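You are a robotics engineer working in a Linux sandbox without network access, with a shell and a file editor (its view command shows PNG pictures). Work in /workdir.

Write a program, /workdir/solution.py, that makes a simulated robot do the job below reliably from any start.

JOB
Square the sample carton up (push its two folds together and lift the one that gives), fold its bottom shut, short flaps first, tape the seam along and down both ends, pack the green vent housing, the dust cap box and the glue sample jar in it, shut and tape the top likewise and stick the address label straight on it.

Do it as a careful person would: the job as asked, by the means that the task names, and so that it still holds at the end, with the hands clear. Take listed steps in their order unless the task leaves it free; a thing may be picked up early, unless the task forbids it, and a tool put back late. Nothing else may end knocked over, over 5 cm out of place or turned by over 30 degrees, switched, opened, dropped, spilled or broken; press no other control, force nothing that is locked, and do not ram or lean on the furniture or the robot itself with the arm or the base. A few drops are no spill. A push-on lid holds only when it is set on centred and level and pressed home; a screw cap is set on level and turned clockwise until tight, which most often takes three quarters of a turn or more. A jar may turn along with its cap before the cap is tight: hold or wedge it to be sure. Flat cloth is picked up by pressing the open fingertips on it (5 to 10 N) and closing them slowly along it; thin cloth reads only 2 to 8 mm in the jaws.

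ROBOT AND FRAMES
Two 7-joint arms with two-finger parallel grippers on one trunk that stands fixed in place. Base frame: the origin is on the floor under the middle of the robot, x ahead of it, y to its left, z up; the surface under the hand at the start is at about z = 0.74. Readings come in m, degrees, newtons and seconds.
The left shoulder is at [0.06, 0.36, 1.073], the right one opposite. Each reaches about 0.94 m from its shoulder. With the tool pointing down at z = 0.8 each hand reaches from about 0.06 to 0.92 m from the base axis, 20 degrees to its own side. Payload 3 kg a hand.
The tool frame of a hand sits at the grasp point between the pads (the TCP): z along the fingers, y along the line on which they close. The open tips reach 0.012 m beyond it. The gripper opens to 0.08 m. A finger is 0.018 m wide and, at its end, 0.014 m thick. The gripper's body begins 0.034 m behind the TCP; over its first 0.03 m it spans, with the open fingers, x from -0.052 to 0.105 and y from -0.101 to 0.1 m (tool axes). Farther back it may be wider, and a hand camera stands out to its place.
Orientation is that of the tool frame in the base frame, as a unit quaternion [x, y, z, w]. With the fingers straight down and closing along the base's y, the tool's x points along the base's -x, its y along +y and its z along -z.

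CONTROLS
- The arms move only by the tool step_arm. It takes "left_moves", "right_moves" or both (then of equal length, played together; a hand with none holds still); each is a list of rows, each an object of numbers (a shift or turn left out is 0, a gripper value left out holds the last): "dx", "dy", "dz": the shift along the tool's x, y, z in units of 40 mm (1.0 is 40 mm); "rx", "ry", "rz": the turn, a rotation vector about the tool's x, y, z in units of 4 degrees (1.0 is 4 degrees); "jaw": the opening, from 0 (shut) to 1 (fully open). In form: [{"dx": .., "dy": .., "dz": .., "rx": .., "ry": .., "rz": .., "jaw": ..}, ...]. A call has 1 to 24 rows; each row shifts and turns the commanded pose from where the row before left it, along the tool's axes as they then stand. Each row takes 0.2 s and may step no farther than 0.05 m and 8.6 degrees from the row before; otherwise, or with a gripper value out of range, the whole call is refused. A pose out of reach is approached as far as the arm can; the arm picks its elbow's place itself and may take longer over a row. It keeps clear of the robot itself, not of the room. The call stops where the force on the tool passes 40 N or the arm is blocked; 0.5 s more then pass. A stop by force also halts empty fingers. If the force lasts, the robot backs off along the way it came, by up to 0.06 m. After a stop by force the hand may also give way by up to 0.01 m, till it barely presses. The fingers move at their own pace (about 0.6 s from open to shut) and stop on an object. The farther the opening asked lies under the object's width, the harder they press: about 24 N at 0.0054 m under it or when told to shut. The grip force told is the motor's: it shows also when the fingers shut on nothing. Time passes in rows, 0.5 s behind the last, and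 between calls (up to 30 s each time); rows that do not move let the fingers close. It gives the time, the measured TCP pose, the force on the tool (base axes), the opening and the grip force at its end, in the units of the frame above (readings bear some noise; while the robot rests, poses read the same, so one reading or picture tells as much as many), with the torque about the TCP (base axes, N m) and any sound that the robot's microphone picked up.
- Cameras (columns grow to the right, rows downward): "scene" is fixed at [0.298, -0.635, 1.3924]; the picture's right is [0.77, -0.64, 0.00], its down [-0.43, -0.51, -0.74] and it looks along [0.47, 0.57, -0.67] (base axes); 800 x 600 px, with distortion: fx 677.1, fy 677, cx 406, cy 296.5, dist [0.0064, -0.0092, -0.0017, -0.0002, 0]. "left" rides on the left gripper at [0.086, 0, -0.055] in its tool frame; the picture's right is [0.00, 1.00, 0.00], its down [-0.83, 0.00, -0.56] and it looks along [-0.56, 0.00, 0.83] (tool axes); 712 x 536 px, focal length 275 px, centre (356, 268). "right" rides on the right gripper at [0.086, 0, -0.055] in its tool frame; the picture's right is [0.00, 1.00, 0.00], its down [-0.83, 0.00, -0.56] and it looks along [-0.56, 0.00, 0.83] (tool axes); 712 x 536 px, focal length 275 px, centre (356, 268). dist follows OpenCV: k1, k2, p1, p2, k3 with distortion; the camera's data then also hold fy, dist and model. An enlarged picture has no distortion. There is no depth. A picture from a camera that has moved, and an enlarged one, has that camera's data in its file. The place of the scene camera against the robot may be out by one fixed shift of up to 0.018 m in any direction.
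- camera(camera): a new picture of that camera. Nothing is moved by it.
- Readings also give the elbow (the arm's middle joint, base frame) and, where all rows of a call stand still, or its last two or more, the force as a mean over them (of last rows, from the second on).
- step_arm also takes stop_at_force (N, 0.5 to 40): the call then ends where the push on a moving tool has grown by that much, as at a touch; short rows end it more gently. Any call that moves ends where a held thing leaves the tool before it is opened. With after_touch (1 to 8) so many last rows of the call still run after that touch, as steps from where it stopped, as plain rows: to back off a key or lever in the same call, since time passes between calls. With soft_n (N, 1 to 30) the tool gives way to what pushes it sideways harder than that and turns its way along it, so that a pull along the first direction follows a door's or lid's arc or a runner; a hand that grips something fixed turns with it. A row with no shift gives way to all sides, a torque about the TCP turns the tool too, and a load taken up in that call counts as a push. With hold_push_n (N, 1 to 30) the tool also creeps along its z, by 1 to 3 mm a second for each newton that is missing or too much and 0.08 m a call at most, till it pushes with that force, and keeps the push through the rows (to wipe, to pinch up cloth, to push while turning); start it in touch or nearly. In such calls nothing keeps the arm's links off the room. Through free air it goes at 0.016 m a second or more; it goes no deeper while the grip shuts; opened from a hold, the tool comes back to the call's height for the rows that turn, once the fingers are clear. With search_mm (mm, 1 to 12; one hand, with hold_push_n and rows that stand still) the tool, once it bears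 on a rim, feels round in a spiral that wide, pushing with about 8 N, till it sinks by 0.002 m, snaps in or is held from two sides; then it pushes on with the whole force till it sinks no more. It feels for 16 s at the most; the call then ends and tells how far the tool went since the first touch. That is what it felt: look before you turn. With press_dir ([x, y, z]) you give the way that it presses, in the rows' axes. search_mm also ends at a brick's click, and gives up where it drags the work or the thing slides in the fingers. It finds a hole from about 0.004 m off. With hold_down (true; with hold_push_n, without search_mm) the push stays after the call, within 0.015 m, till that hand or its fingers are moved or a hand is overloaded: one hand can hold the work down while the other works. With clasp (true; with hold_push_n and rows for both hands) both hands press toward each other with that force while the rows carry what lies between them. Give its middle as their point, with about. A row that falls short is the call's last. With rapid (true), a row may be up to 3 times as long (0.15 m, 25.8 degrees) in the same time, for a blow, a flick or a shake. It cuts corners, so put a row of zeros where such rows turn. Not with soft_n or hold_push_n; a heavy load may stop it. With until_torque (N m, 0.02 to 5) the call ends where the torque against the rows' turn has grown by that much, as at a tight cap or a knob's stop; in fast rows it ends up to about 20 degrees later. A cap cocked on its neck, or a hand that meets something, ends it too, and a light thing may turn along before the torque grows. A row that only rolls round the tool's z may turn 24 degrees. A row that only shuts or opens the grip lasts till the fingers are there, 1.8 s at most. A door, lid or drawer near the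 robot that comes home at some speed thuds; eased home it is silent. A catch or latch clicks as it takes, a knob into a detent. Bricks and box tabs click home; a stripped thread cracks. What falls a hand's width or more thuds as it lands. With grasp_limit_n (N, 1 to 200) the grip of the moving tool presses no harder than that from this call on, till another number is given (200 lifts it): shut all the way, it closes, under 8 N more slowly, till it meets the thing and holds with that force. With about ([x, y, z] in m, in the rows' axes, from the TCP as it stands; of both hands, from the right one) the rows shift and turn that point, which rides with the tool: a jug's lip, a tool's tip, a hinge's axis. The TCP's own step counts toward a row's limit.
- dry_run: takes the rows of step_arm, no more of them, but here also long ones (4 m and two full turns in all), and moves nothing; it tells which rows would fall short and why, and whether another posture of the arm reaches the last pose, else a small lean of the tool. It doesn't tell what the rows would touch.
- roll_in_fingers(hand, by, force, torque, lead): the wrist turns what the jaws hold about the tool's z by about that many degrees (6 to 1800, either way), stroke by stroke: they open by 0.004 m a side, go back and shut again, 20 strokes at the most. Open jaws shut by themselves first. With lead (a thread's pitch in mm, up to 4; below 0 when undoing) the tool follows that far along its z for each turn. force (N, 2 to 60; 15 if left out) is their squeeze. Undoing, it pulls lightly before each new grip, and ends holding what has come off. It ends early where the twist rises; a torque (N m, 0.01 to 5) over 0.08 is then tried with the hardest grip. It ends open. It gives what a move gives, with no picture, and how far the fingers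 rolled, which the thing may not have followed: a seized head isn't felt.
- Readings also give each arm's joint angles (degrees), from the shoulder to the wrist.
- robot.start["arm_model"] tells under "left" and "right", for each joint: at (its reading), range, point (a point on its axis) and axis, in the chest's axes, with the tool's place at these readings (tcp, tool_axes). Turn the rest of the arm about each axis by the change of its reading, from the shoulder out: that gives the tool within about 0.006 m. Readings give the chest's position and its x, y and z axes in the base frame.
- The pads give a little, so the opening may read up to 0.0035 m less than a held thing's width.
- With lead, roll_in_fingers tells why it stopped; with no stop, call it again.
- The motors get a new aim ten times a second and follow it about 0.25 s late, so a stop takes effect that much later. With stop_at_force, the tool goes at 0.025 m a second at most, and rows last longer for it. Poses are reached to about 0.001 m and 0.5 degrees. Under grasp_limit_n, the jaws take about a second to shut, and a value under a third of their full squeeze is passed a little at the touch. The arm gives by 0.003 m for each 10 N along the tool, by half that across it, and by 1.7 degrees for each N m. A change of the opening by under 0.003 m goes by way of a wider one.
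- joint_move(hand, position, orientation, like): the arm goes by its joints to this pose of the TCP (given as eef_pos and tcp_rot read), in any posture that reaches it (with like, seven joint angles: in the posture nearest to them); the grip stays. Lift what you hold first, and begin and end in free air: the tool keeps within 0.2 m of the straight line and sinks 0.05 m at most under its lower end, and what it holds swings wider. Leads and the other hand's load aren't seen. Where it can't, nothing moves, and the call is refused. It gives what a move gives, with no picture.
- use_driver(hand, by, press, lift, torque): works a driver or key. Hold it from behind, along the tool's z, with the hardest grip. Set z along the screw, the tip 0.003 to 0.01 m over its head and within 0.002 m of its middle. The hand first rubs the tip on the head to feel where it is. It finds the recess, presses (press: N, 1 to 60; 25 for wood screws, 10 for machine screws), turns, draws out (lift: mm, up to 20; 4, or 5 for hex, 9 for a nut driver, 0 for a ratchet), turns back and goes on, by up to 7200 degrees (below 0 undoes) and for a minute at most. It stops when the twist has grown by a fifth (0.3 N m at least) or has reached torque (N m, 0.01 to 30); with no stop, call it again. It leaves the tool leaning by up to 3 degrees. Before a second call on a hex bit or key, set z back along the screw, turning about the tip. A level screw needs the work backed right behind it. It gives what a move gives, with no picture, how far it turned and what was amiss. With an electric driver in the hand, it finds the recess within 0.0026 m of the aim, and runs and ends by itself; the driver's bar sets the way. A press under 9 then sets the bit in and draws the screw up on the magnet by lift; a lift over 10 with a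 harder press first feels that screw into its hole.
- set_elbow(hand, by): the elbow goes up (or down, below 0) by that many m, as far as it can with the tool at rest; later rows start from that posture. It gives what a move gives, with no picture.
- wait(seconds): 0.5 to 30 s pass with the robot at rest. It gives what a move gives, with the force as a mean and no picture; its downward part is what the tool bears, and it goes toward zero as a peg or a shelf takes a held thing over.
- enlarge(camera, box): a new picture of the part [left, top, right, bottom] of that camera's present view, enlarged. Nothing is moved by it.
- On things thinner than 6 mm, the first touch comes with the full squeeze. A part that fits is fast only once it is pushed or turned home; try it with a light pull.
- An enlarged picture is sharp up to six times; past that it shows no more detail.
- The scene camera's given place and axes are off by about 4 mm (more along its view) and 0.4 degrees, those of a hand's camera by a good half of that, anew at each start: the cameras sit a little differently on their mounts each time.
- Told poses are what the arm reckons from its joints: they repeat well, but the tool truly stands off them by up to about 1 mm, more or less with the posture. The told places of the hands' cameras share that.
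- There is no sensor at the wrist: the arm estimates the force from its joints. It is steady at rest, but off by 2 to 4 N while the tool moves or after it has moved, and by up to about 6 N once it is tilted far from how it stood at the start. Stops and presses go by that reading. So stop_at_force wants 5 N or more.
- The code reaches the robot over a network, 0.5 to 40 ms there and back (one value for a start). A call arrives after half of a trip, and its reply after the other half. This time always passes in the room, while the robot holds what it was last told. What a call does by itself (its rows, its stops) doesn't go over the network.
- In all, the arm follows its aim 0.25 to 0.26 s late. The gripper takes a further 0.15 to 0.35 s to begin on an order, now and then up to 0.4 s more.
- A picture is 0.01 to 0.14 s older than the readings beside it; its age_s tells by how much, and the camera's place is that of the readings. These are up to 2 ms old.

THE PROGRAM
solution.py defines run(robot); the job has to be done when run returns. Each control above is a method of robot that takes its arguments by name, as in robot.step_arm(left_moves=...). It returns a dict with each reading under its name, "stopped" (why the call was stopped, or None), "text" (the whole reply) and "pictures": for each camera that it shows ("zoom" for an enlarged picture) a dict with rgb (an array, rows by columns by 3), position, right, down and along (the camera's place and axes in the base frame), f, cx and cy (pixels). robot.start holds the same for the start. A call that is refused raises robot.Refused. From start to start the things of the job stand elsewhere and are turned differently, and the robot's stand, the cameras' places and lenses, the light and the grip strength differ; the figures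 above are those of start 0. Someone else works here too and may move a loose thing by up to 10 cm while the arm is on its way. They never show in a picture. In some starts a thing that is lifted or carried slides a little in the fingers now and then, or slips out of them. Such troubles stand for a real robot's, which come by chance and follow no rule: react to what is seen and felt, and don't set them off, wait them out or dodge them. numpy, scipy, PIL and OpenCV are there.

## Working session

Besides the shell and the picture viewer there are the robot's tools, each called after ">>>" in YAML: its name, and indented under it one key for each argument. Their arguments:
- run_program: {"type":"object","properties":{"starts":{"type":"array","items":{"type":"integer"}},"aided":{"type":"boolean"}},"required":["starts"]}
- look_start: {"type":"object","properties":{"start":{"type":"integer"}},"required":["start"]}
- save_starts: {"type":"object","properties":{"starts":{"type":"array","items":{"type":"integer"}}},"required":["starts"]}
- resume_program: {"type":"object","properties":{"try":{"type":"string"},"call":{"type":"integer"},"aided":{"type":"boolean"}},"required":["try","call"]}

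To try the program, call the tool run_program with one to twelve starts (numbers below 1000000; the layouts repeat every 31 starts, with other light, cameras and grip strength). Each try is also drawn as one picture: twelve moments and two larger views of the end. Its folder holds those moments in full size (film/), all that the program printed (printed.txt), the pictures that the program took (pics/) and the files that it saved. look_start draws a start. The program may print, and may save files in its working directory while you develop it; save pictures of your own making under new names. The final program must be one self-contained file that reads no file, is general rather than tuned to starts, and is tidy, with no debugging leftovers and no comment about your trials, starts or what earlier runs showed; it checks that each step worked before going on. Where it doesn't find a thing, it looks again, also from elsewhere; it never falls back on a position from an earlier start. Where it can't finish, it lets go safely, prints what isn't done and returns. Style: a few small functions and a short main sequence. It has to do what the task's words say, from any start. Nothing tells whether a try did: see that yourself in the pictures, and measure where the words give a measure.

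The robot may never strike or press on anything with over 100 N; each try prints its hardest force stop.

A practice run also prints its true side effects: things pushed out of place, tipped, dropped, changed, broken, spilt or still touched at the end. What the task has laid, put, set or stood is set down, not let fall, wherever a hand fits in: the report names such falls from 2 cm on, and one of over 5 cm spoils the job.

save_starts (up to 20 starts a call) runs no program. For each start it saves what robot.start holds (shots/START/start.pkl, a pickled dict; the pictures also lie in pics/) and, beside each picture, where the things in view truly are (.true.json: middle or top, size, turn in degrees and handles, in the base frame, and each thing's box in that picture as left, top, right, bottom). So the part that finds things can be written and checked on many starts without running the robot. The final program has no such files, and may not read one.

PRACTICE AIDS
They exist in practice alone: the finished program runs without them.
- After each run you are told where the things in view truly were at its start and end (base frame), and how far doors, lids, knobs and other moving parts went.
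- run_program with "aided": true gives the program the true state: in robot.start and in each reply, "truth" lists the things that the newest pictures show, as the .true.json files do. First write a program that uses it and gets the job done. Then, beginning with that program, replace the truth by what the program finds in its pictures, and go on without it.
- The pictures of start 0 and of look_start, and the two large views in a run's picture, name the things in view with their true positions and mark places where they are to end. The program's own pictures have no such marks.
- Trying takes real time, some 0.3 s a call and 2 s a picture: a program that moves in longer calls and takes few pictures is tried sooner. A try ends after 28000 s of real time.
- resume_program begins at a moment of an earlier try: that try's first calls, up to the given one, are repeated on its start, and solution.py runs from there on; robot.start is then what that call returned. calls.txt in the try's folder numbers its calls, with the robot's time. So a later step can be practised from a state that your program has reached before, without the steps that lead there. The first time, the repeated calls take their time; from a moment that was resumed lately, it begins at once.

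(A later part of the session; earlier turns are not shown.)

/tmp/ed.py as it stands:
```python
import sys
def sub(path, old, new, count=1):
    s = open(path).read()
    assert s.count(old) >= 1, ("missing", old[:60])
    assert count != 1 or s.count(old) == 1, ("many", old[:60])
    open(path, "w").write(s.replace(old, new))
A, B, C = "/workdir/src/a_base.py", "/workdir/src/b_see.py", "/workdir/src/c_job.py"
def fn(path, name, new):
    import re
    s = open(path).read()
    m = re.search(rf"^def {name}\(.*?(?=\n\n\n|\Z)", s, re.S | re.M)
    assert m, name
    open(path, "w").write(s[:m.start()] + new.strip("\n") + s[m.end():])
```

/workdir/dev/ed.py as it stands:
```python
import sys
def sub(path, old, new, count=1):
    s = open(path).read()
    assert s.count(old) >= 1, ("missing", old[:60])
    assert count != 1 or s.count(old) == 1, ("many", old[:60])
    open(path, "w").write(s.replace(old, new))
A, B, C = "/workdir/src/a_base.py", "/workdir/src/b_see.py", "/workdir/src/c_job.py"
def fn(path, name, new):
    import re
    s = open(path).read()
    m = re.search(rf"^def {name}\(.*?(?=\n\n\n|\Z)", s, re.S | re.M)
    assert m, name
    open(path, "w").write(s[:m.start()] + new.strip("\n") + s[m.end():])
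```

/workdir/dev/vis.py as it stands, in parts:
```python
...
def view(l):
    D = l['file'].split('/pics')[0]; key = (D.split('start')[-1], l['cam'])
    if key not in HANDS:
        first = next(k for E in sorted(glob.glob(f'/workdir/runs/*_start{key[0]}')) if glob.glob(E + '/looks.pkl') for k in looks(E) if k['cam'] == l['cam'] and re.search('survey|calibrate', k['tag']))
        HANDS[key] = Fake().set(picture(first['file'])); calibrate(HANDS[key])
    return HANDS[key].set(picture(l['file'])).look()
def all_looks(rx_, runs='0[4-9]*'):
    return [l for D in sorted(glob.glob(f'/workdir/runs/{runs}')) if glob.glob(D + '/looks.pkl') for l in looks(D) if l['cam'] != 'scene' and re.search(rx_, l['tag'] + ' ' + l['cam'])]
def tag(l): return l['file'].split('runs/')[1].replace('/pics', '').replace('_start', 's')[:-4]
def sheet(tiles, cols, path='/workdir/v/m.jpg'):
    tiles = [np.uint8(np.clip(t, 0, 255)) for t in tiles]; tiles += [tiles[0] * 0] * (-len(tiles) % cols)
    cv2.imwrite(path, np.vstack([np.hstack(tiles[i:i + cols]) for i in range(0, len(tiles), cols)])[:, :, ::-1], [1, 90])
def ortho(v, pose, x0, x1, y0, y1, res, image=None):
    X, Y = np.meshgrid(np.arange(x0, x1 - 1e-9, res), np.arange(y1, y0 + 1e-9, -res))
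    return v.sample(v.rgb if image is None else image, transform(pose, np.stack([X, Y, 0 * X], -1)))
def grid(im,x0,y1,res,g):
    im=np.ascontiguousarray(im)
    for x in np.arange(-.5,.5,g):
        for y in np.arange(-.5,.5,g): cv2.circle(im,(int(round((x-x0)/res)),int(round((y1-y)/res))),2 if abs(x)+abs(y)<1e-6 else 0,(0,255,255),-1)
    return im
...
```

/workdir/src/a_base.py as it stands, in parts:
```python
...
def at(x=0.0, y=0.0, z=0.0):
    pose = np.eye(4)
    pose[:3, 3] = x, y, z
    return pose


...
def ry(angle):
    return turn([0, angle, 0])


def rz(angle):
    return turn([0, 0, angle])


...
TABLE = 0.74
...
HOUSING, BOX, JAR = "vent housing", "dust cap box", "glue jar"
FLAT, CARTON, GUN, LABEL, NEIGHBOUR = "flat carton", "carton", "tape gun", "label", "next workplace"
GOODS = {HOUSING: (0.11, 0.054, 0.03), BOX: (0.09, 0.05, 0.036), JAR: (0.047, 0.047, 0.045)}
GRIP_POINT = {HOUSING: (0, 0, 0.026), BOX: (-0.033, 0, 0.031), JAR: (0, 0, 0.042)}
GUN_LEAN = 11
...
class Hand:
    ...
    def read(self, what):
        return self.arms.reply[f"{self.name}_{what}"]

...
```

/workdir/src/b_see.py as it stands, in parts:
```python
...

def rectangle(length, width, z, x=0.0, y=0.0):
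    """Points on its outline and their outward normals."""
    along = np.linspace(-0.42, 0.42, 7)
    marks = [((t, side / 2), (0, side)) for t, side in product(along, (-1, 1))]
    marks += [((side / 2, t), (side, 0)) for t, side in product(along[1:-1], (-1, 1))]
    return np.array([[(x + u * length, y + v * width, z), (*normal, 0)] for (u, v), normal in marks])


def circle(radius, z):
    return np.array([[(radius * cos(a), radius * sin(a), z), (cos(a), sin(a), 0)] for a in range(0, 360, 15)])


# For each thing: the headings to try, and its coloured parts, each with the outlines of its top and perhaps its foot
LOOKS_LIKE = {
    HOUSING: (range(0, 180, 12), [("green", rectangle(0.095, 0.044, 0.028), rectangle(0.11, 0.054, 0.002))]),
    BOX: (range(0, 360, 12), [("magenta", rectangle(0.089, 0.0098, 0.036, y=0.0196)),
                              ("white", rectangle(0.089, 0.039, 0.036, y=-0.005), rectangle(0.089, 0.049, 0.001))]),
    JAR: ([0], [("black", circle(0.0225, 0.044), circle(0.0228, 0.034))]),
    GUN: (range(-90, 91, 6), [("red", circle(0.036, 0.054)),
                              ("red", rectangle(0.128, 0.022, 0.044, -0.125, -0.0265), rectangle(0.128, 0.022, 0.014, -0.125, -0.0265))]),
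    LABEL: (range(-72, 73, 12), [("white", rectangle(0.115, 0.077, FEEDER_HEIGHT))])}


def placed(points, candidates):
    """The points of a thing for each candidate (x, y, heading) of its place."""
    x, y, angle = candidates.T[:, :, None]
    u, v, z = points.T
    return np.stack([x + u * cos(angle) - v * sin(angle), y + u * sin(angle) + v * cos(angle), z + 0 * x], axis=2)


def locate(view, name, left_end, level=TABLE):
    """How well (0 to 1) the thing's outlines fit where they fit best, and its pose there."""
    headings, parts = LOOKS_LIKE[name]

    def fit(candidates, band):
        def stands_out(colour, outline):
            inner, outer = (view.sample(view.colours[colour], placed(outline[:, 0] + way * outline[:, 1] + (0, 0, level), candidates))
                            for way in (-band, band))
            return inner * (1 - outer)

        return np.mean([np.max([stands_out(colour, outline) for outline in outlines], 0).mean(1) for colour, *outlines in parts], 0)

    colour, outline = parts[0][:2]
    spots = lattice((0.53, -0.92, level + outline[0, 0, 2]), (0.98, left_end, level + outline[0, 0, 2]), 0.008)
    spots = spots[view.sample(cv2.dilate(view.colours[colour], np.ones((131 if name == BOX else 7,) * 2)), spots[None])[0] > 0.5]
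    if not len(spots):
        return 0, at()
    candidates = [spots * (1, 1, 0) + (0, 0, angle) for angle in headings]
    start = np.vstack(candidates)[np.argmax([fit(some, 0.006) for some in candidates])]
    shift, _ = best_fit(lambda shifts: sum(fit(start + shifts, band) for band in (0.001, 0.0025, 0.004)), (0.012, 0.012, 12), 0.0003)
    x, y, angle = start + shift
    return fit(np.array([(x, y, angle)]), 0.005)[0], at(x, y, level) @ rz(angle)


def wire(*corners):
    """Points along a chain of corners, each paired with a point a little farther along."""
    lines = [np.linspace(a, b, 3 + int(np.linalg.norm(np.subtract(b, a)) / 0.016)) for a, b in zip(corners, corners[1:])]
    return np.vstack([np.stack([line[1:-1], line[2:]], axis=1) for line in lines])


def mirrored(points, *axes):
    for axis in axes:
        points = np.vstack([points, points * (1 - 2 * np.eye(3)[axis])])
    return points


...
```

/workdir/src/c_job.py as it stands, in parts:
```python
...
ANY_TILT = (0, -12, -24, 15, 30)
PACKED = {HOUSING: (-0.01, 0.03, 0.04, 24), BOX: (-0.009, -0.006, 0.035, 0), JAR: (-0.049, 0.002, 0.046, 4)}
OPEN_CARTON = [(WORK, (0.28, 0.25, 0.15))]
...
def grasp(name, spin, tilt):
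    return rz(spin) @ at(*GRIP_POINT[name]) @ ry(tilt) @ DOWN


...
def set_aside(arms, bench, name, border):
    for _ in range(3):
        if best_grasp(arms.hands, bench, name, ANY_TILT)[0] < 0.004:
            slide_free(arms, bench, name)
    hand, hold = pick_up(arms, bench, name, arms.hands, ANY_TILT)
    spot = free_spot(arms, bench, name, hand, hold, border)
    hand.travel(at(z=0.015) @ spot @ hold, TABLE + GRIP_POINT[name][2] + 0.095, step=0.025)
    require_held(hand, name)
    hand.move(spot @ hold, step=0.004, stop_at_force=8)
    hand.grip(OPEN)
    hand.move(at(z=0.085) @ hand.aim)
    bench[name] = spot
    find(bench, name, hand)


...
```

View /workdir/v/m.jpg

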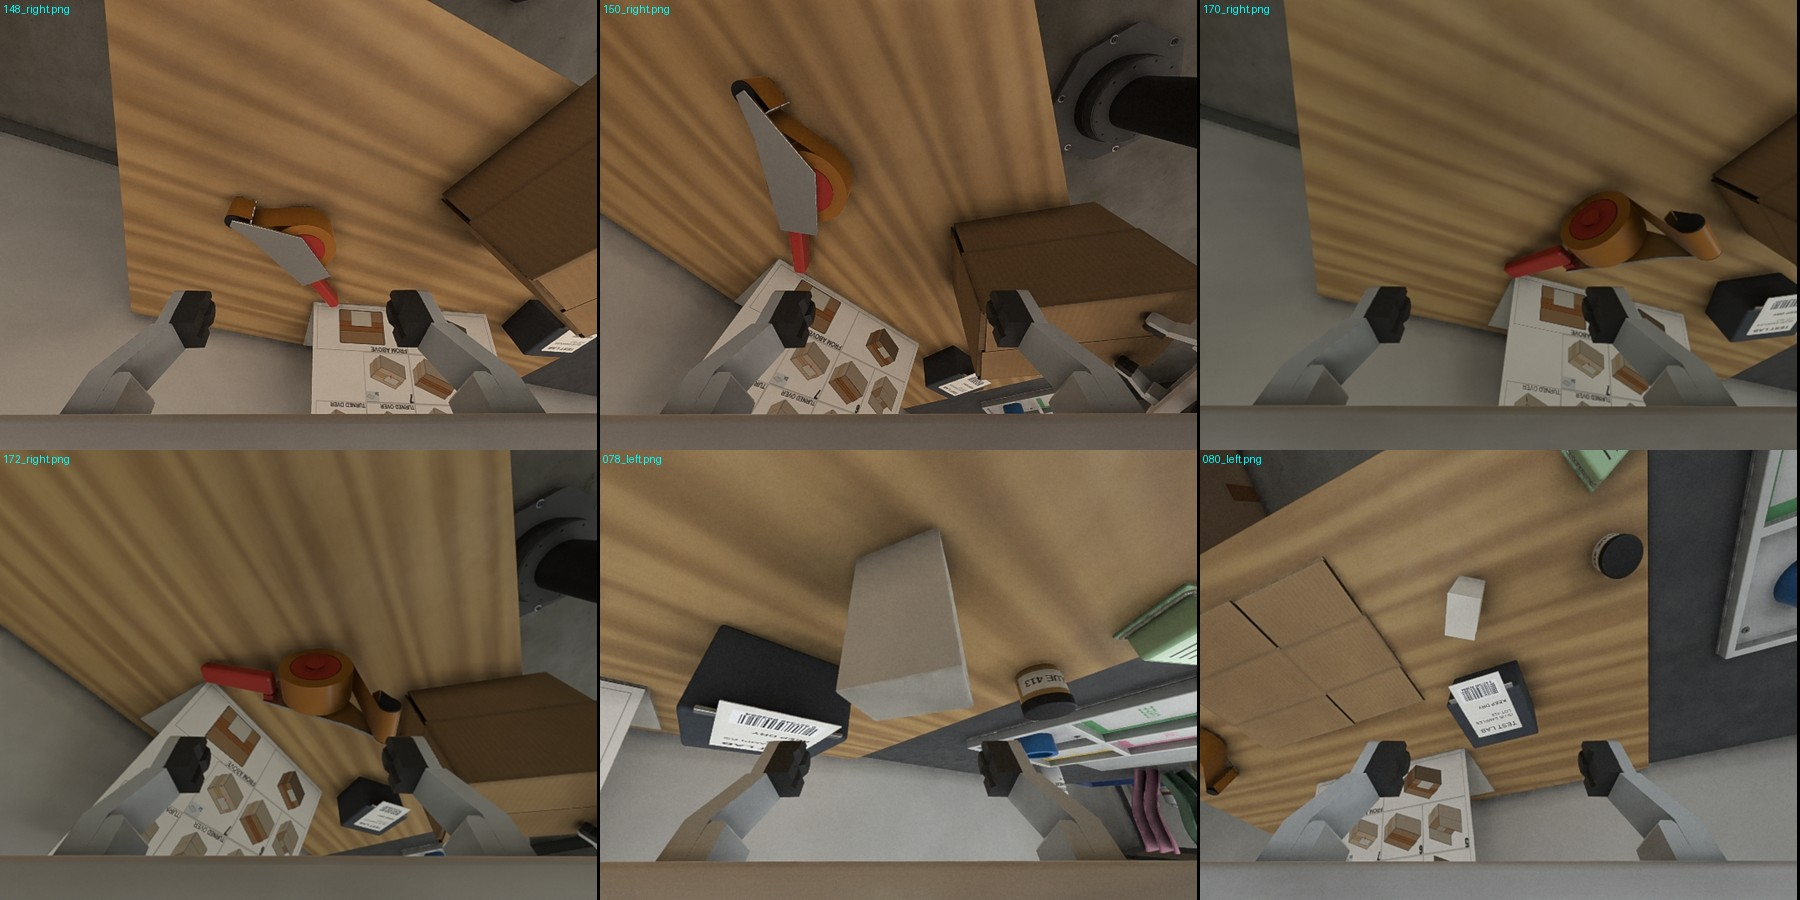

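```bash
cd /workdir && for a in "125 209 226" "143 187 204" "143 245 262"; do set -- $a; W=70 D=runs/076_start$1 ./lg $2 $3 | grep -E "see|^#($2|$(($2+1))) " | cut -c1-70; echo; done; cat dev/vis.py | cut -c1-200; cat dev/ov.py | cut -c1-200 | head -20
```

```text
#209 469s grip L[701,256,782] e0,1,0 F-2,0,1 o46.2 | c[619,-238,792 16
#210 473s travel L[670,64,980] e0,0,0 F-4,-1,0 o0.0 | c[619,-238,792 1
   see glue jar 0.61 at 547,246,-8 err 206,59,38
   see glue jar 1.00 at 726,141,-1 err 5,3,45

#187 436s grip L[604,252,765] e-1,0,-1 F0,1,-1 o45.6 | c[619,-238,792 
#188 438s travel L[603,252,910] e0,0,0 F-1,-1,0 o0.0 | c[619,-238,792 
   see vent housing 1.00 at 610,251,121 err -2,0,-1
   see vent housing 1.00 at 609,252,122 err 0,0,-0

#245 531s grip L[701,183,782] e0,0,0 F1,1,-2 o46.1 | c[619,-237,792 15
#246 535s travel L[674,45,979] e0,0,0 F-1,1,-1 o0.0 | c[619,-237,792 1
   see glue jar 1.00 at 715,113,-8 err 1,1,1
   see glue jar 1.00 at 716,114,-1 err 0,0,8

# offline harness: exec this; gives looks(), view(look), Fake
import sys, json, glob, pickle, re, time
sys.path.insert(0, '/workdir/dev')
from pics import looks
for f in ('src/a_base.py', 'src/b_see.py', 'src/c_job.py', 'dev/log.py'): exec(open('/workdir/' + f).read())
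def picture(path):
    p = {k: (np.array(v) if isinstance(v, list) else v) for k, v in json.load(open(path[:-4] + '.json')).items()}
    p['rgb'] = cv2.imread(path)[:, :, ::-1].copy(); return p
MOUNT = np.array([[0, 1, 0], [-.8269, 0, -.5623], [-.5623, 0, .8269]]); MOUNT /= np.linalg.norm(MOUNT, axis=1)[:, None]
class Fake:
    def __init__(s): s.camera, s.gain = CAMERA, 1.0
    def set(s, p):
        s.p = p; T = np.eye(4); T[:3, :3] = np.array([p[k] for k in ('right', 'down', 'along')]).T @ MOUNT
        T[:3, 3] = p['position'] - T[:3, :3] @ (.0852, 0, -.0547); s.T = T; return s
    def pose(s): return s.T
    def look(s): return View(s.p, s)
HANDS = {}
def view(l):
    D = l['file'].split('/pics')[0]; key = (D.split('start')[-1], l['cam'])
    if key not in HANDS:
        first = next(k for E in sorted(glob.glob(f'/workdir/runs/*_start{key[0]}')) if glob.glob(E + '/looks.pkl') for k in looks(E) if k['cam'] == l['cam'] and re.search('survey|calibrate', k['tag'])
        HANDS[key] = Fake().set(picture(first['file'])); calibrate(HANDS[key])
    return HANDS[key].set(picture(l['file'])).look()
def all_looks(rx_, runs='0[4-9]*'):
    return [l for D in sorted(glob.glob(f'/workdir/runs/{runs}')) if glob.glob(D + '/looks.pkl') for l in looks(D) if l['cam'] != 'scene' and re.search(rx_, l['tag'] + ' ' + l['cam'])]
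def tag(l): return l['file'].split('runs/')[1].replace('/pics', '').replace('_start', 's')[:-4]
def sheet(tiles, cols, path='/workdir/v/m.jpg'):
    tiles = [np.uint8(np.clip(t, 0, 255)) for t in tiles]; tiles += [tiles[0] * 0] * (-len(tiles) % cols)
    cv2.imwrite(path, np.vstack([np.hstack(tiles[i:i + cols]) for i in range(0, len(tiles), cols)])[:, :, ::-1], [1, 90])
def ortho(v, pose, x0, x1, y0, y1, res, image=None):
    X, Y = np.meshgrid(np.arange(x0, x1 - 1e-9, res), np.arange(y1, y0 + 1e-9, -res))
    return v.sample(v.rgb if image is None else image, transform(pose, np.stack([X, Y, 0 * X], -1)))
def grid(im,x0,y1,res,g):
    im=np.ascontiguousarray(im)
    for x in np.arange(-.5,.5,g):
        for y in np.arange(-.5,.5,g): cv2.circle(im,(int(round((x-x0)/res)),int(round((y1-y)/res))),2 if abs(x)+abs(y)<1e-6 else 0,(0,255,255),-1)
    return im
import os
if os.path.exists('/workdir/v/m.jpg'): os.remove('/workdir/v/m.jpg')
exec(open('/workdir/dev/vis.py').read())
t=[]; L={tag(l):l for l in all_looks('.')}
for a in sys.argv[1:]:
    g,n=a.split(':'); n=globals()[n]; l=L[g]; v=view(l); s,p=locate(v,n,.45); print(a,round(float(s),2),(np.array(HANDS[(g.split('s')[1].split('/')[0],l['cam'])].camera)*1000).round(1))
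    c=v.pixels(transform(p,(0,0,.03))); k=3; M=np.float32([[k,0,195-k*c[0]],[0,k,195-k*c[1]]]); im=cv2.warpAffine(v.rgb,M,(390,390))
    P=np.vstack([o[:,0] for c_,*os in LOOKS_LIKE[n][1] for o in os])
    for T,col in ((p,(0,255,255)),)+(((true_pose(n,l['truth']),(255,0,0)),) if NAMES[n] in l['truth'] else ()):
        for q in v.pixels(transform(T,P)): cv2.circle(im,tuple(np.int32(np.round(M@np.r_[q,1]))),1,col,-1)
    t.append(im)
sheet(t,4)
```

```bash
cd /workdir && cat > /tmp/t.py <<'E'
exec(open('/workdir/dev/vis.py').read())
L={tag(l):l for l in all_looks('.','076_start12[46]')}
t=[]
for g in ('076s124/150_right','076s124/153_right','076s126/172_right','076s126/174_right'):
    l=L[g]; tr=l['truth'].get('red tape gun'); print(g,{k:tr[k] for k in tr if k not in('box','name')} if tr else None)
    v=view(l); P=at(*tr['centre'][:2],TABLE+.056)@rz(tr['yaw'])
    t.append(grid(ortho(v,P,-.2,.2,-.12,.12,.0005),-.2,.12,.0005,.02))
sheet(t,2)
E
python3 /tmp/t.py
```

```text
076s124/150_right NoneTraceback (most recent call last):
  File "/tmp/t.py", line 6, in <module>
    v=view(l); P=at(*tr['centre'][:2],TABLE+.056)@rz(tr['yaw'])
                     ~~^^^^^^^^^^
TypeError: 'NoneType' object is not subscriptable
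```

View /workdir/v/m.jpg

```text
The path /workdir/v/m.jpg does not exist. Please provide a valid path.
```

```bash
cd /workdir && cat > /tmp/t.py <<'E'
exec(open('/workdir/dev/vis.py').read())
L={tag(l):l for l in all_looks('.','076_start12[46]')}
t=[]
for g,l in L.items():
    tr=l['truth'].get('red tape gun')
    if tr and 'find' in l['tag']: print(g,tr['centre'],tr['yaw'],tr['tilt'],tr.get('size'))
for g,c in (('076s124/150_right',(.84,-.5,-130)),('076s124/153_right',(.84,-.5,-130)),('076s126/172_right',(.88,-.43,130)),('076s126/174_right',(.88,-.43,130))):
    l=L[g]
    v=view(l); P=at(*c[:2],TABLE+.056)@rz(c[2])
    t.append(grid(ortho(v,P,-.2,.2,-.12,.12,.0005),-.2,.12,.0005,.02))
sheet(t,2)
E
python3 /tmp/t.py
```

```text
076s124/009_left [0.726, -0.526, 0.769] 8.0 0 [0.307, 0.125, 0.058]
076s124/011_left [0.726, -0.526, 0.769] 8.0 0 [0.307, 0.125, 0.058]
076s124/024_left [0.726, -0.526, 0.769] 8.0 0 [0.307, 0.125, 0.058]
076s124/026_left [0.726, -0.526, 0.769] 8.0 0 [0.307, 0.125, 0.058]
076s124/035_left [0.726, -0.526, 0.769] 8.0 0 [0.307, 0.125, 0.058]
076s124/039_left [0.726, -0.526, 0.769] 8.0 0 [0.307, 0.125, 0.058]
076s124/041_left [0.726, -0.526, 0.769] 8.0 0 [0.307, 0.125, 0.058]
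076s124/049_left [0.726, -0.526, 0.769] 8.0 0 [0.307, 0.125, 0.058]
076s124/123_right [0.726, -0.526, 0.769] 8.0 0 [0.307, 0.125, 0.058]
076s124/125_right [0.726, -0.526, 0.769] 8.0 0 [0.307, 0.125, 0.058]
076s126/130_right [0.857, -0.626, 0.769] 8.0 0 [0.307, 0.125, 0.058]
076s126/132_right [0.857, -0.626, 0.769] 8.0 0 [0.307, 0.125, 0.058]
```

View /workdir/v/m.jpg

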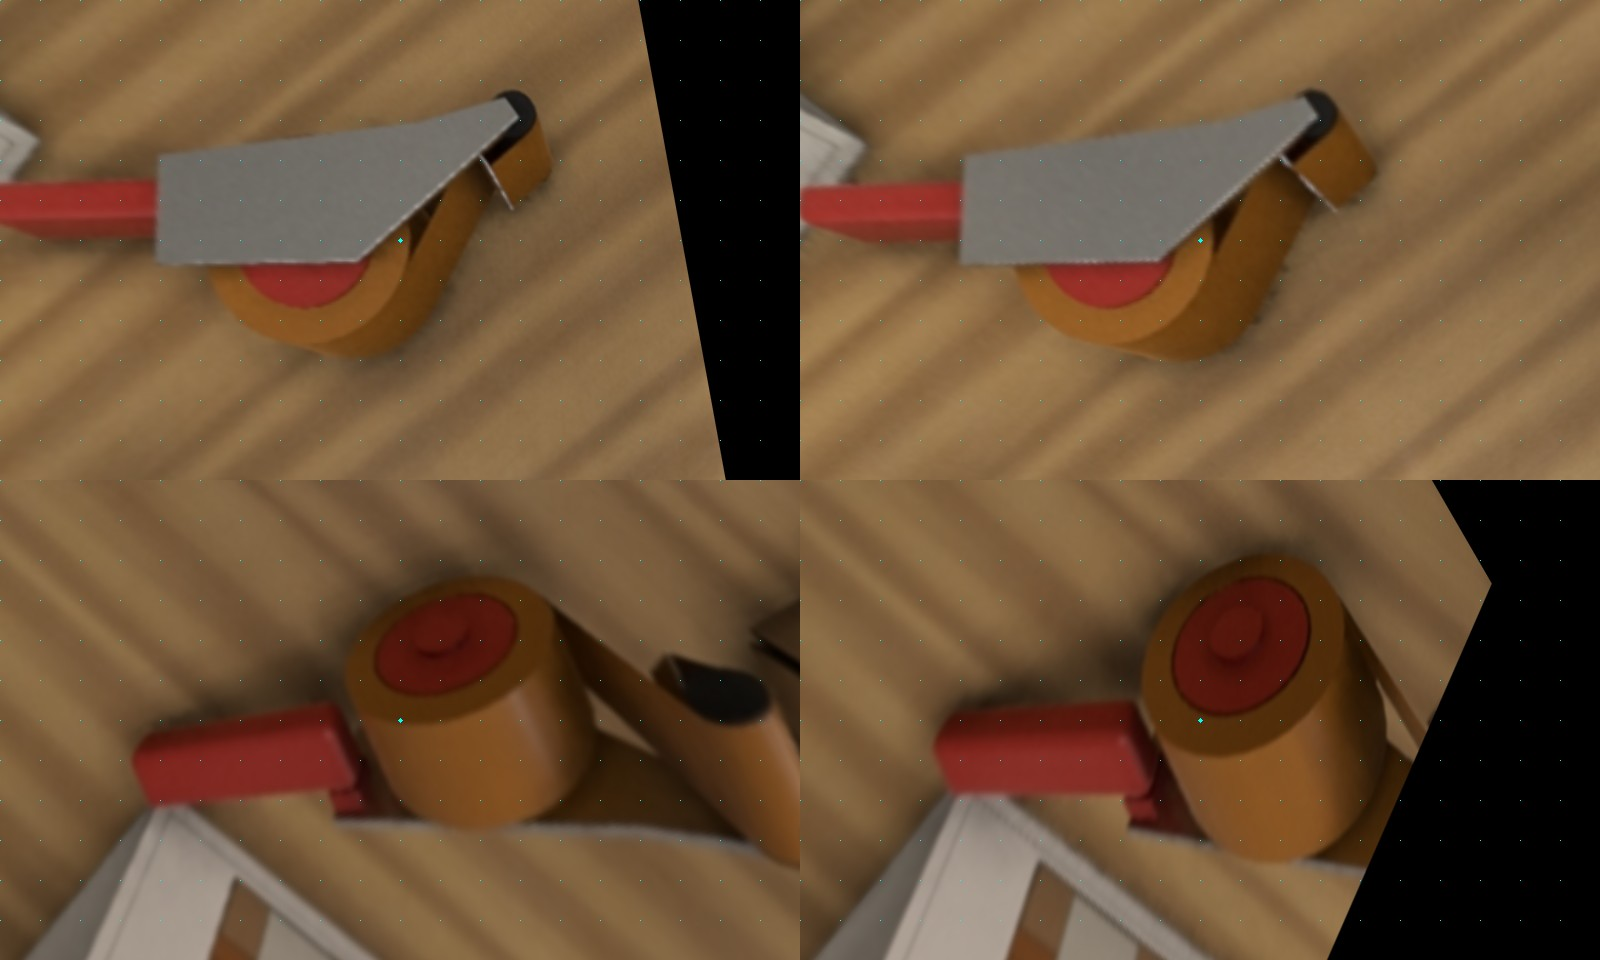

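```bash
cd /workdir
python3 - <<'E'
exec(open('/workdir/dev/ed.py').read())
sub(A,"GRIP_POINT = {HOUSING: (0, 0, 0.026), BOX: (-0.033, 0, 0.031), JAR: (0, 0, 0.042)}","GRIP_HEIGHT = {HOUSING: 0.026, BOX: 0.033, JAR: 0.036}")
sub(C,"at(*GRIP_POINT[name])","at(z=GRIP_HEIGHT[name])")
sub(C,"GRIP_POINT[name][2]","GRIP_HEIGHT[name]")
sub(C,"BOX: (-0.009, -0.006, 0.035, 0), JAR: (-0.049, 0.002, 0.046, 4)","BOX: (-0.009, -0.006, 0.037, 2), JAR: (-0.049, 0.002, 0.041, 5)")

# seeing
sub(B,'''# For each thing: the headings''','''def polygon(z, *corners):
    sides = wire(*((x, y, z) for x, y in (*corners, corners[0])))
    outward = np.cross(sides[:, 1] - sides[:, 0], (0, 0, 1))
    return np.stack([sides[:, 0], outward / np.linalg.norm(outward, axis=1, keepdims=True)], axis=1)


def block(colour, length, width, height):
    return range(0, 180, 12), [(colour, rectangle(length, width, height), rectangle(length, width, 0.001))]


def raised_handle(pitch):
    return rectangle(0.128, 0.034, 0.0375, -0.125) @ ry(pitch)[:3, :3].T + [(0, 0, 0.054), (0, 0, 0)]


# For each thing: the headings''')
s=open(B).read(); a=s.index("def wire("); b=s.index("def mirrored("); w=s[a:b]; s=s[:a]+s[b:]; s=s.replace("def rectangle(",w+"def rectangle("); open(B,'w').write(s)
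sub(B,"GUN: (range(-90, 91, 6),","GUN: (range(0, 360, 6),")
sub(B,'''FEEDER_HEIGHT))])}
''','''FEEDER_HEIGHT))])}

# The other ways in which a thing may lie after a fall
UPTURNED, ON_SIDE, ON_END = "upturned", "on its side", "on its end"
FALLEN = {
    (HOUSING, UPTURNED): block("green", 0.11, 0.054, 0.03), (HOUSING, ON_SIDE): block("green", 0.103, 0.031, 0.05),
    (BOX, UPTURNED): block("white", 0.089, 0.049, 0.036), (BOX, ON_SIDE): block("white", 0.089, 0.035, 0.05),
    (BOX, ON_END): block("white", 0.049, 0.035, 0.09),
    (JAR, UPTURNED): ([0], [("orange", circle(0.0225, 0.045))]),
    (JAR, ON_SIDE): (range(0, 360, 15), [("white", rectangle(0.02, 0.045, 0.03, -0.005)), ("black", rectangle(0.012, 0.046, 0.03, 0.0165))]),
    (GUN, UPTURNED): (range(0, 360, 6), [("white", polygon(0.057, (-0.073, -0.014), (0.027, -0.014), (0.108, 0.06), (-0.072, 0.04))),
                                         ("red", rectangle(0.116, 0.022, 0.044, -0.131, 0.0265), rectangle(0.116, 0.022, 0.014, -0.131, 0.0265))]),
    (GUN, ON_SIDE): (range(0, 360, 6), [("orange", rectangle(0.108, 0.048, 0.06), rectangle(0.108, 0.048, 0.1)),
                                        ("red", raised_handle(-21), raised_handle(52))])}
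''')
sub(B,'''def locate(view, name, left_end, level=TABLE):
    """How well (0 to 1) the thing's outlines fit where they fit best, and its pose there."""
    headings, parts = LOOKS_LIKE[name]
''','''def locate(view, name, left_end, level=TABLE, lie=None):
    """How well (0 to 1) the thing's outlines fit where they fit best, and its pose there."""
    headings, parts = FALLEN[name, lie] if lie else LOOKS_LIKE[name]
''')
sub(B,"np.ones((131 if name == BOX else 7,) * 2)",'np.ones((131 if colour == "magenta" else 7,) * 2)')
open('/tmp/ok','w')
E
grep -n "left_end" src/*.py
```

```text
src/b_see.py:153:def locate(view, name, left_end, level=TABLE, lie=None):
src/b_see.py:166:    spots = lattice((0.53, -0.92, level + outline[0, 0, 2]), (0.98, left_end, level + outline[0, 0, 2]), 0.008)
```

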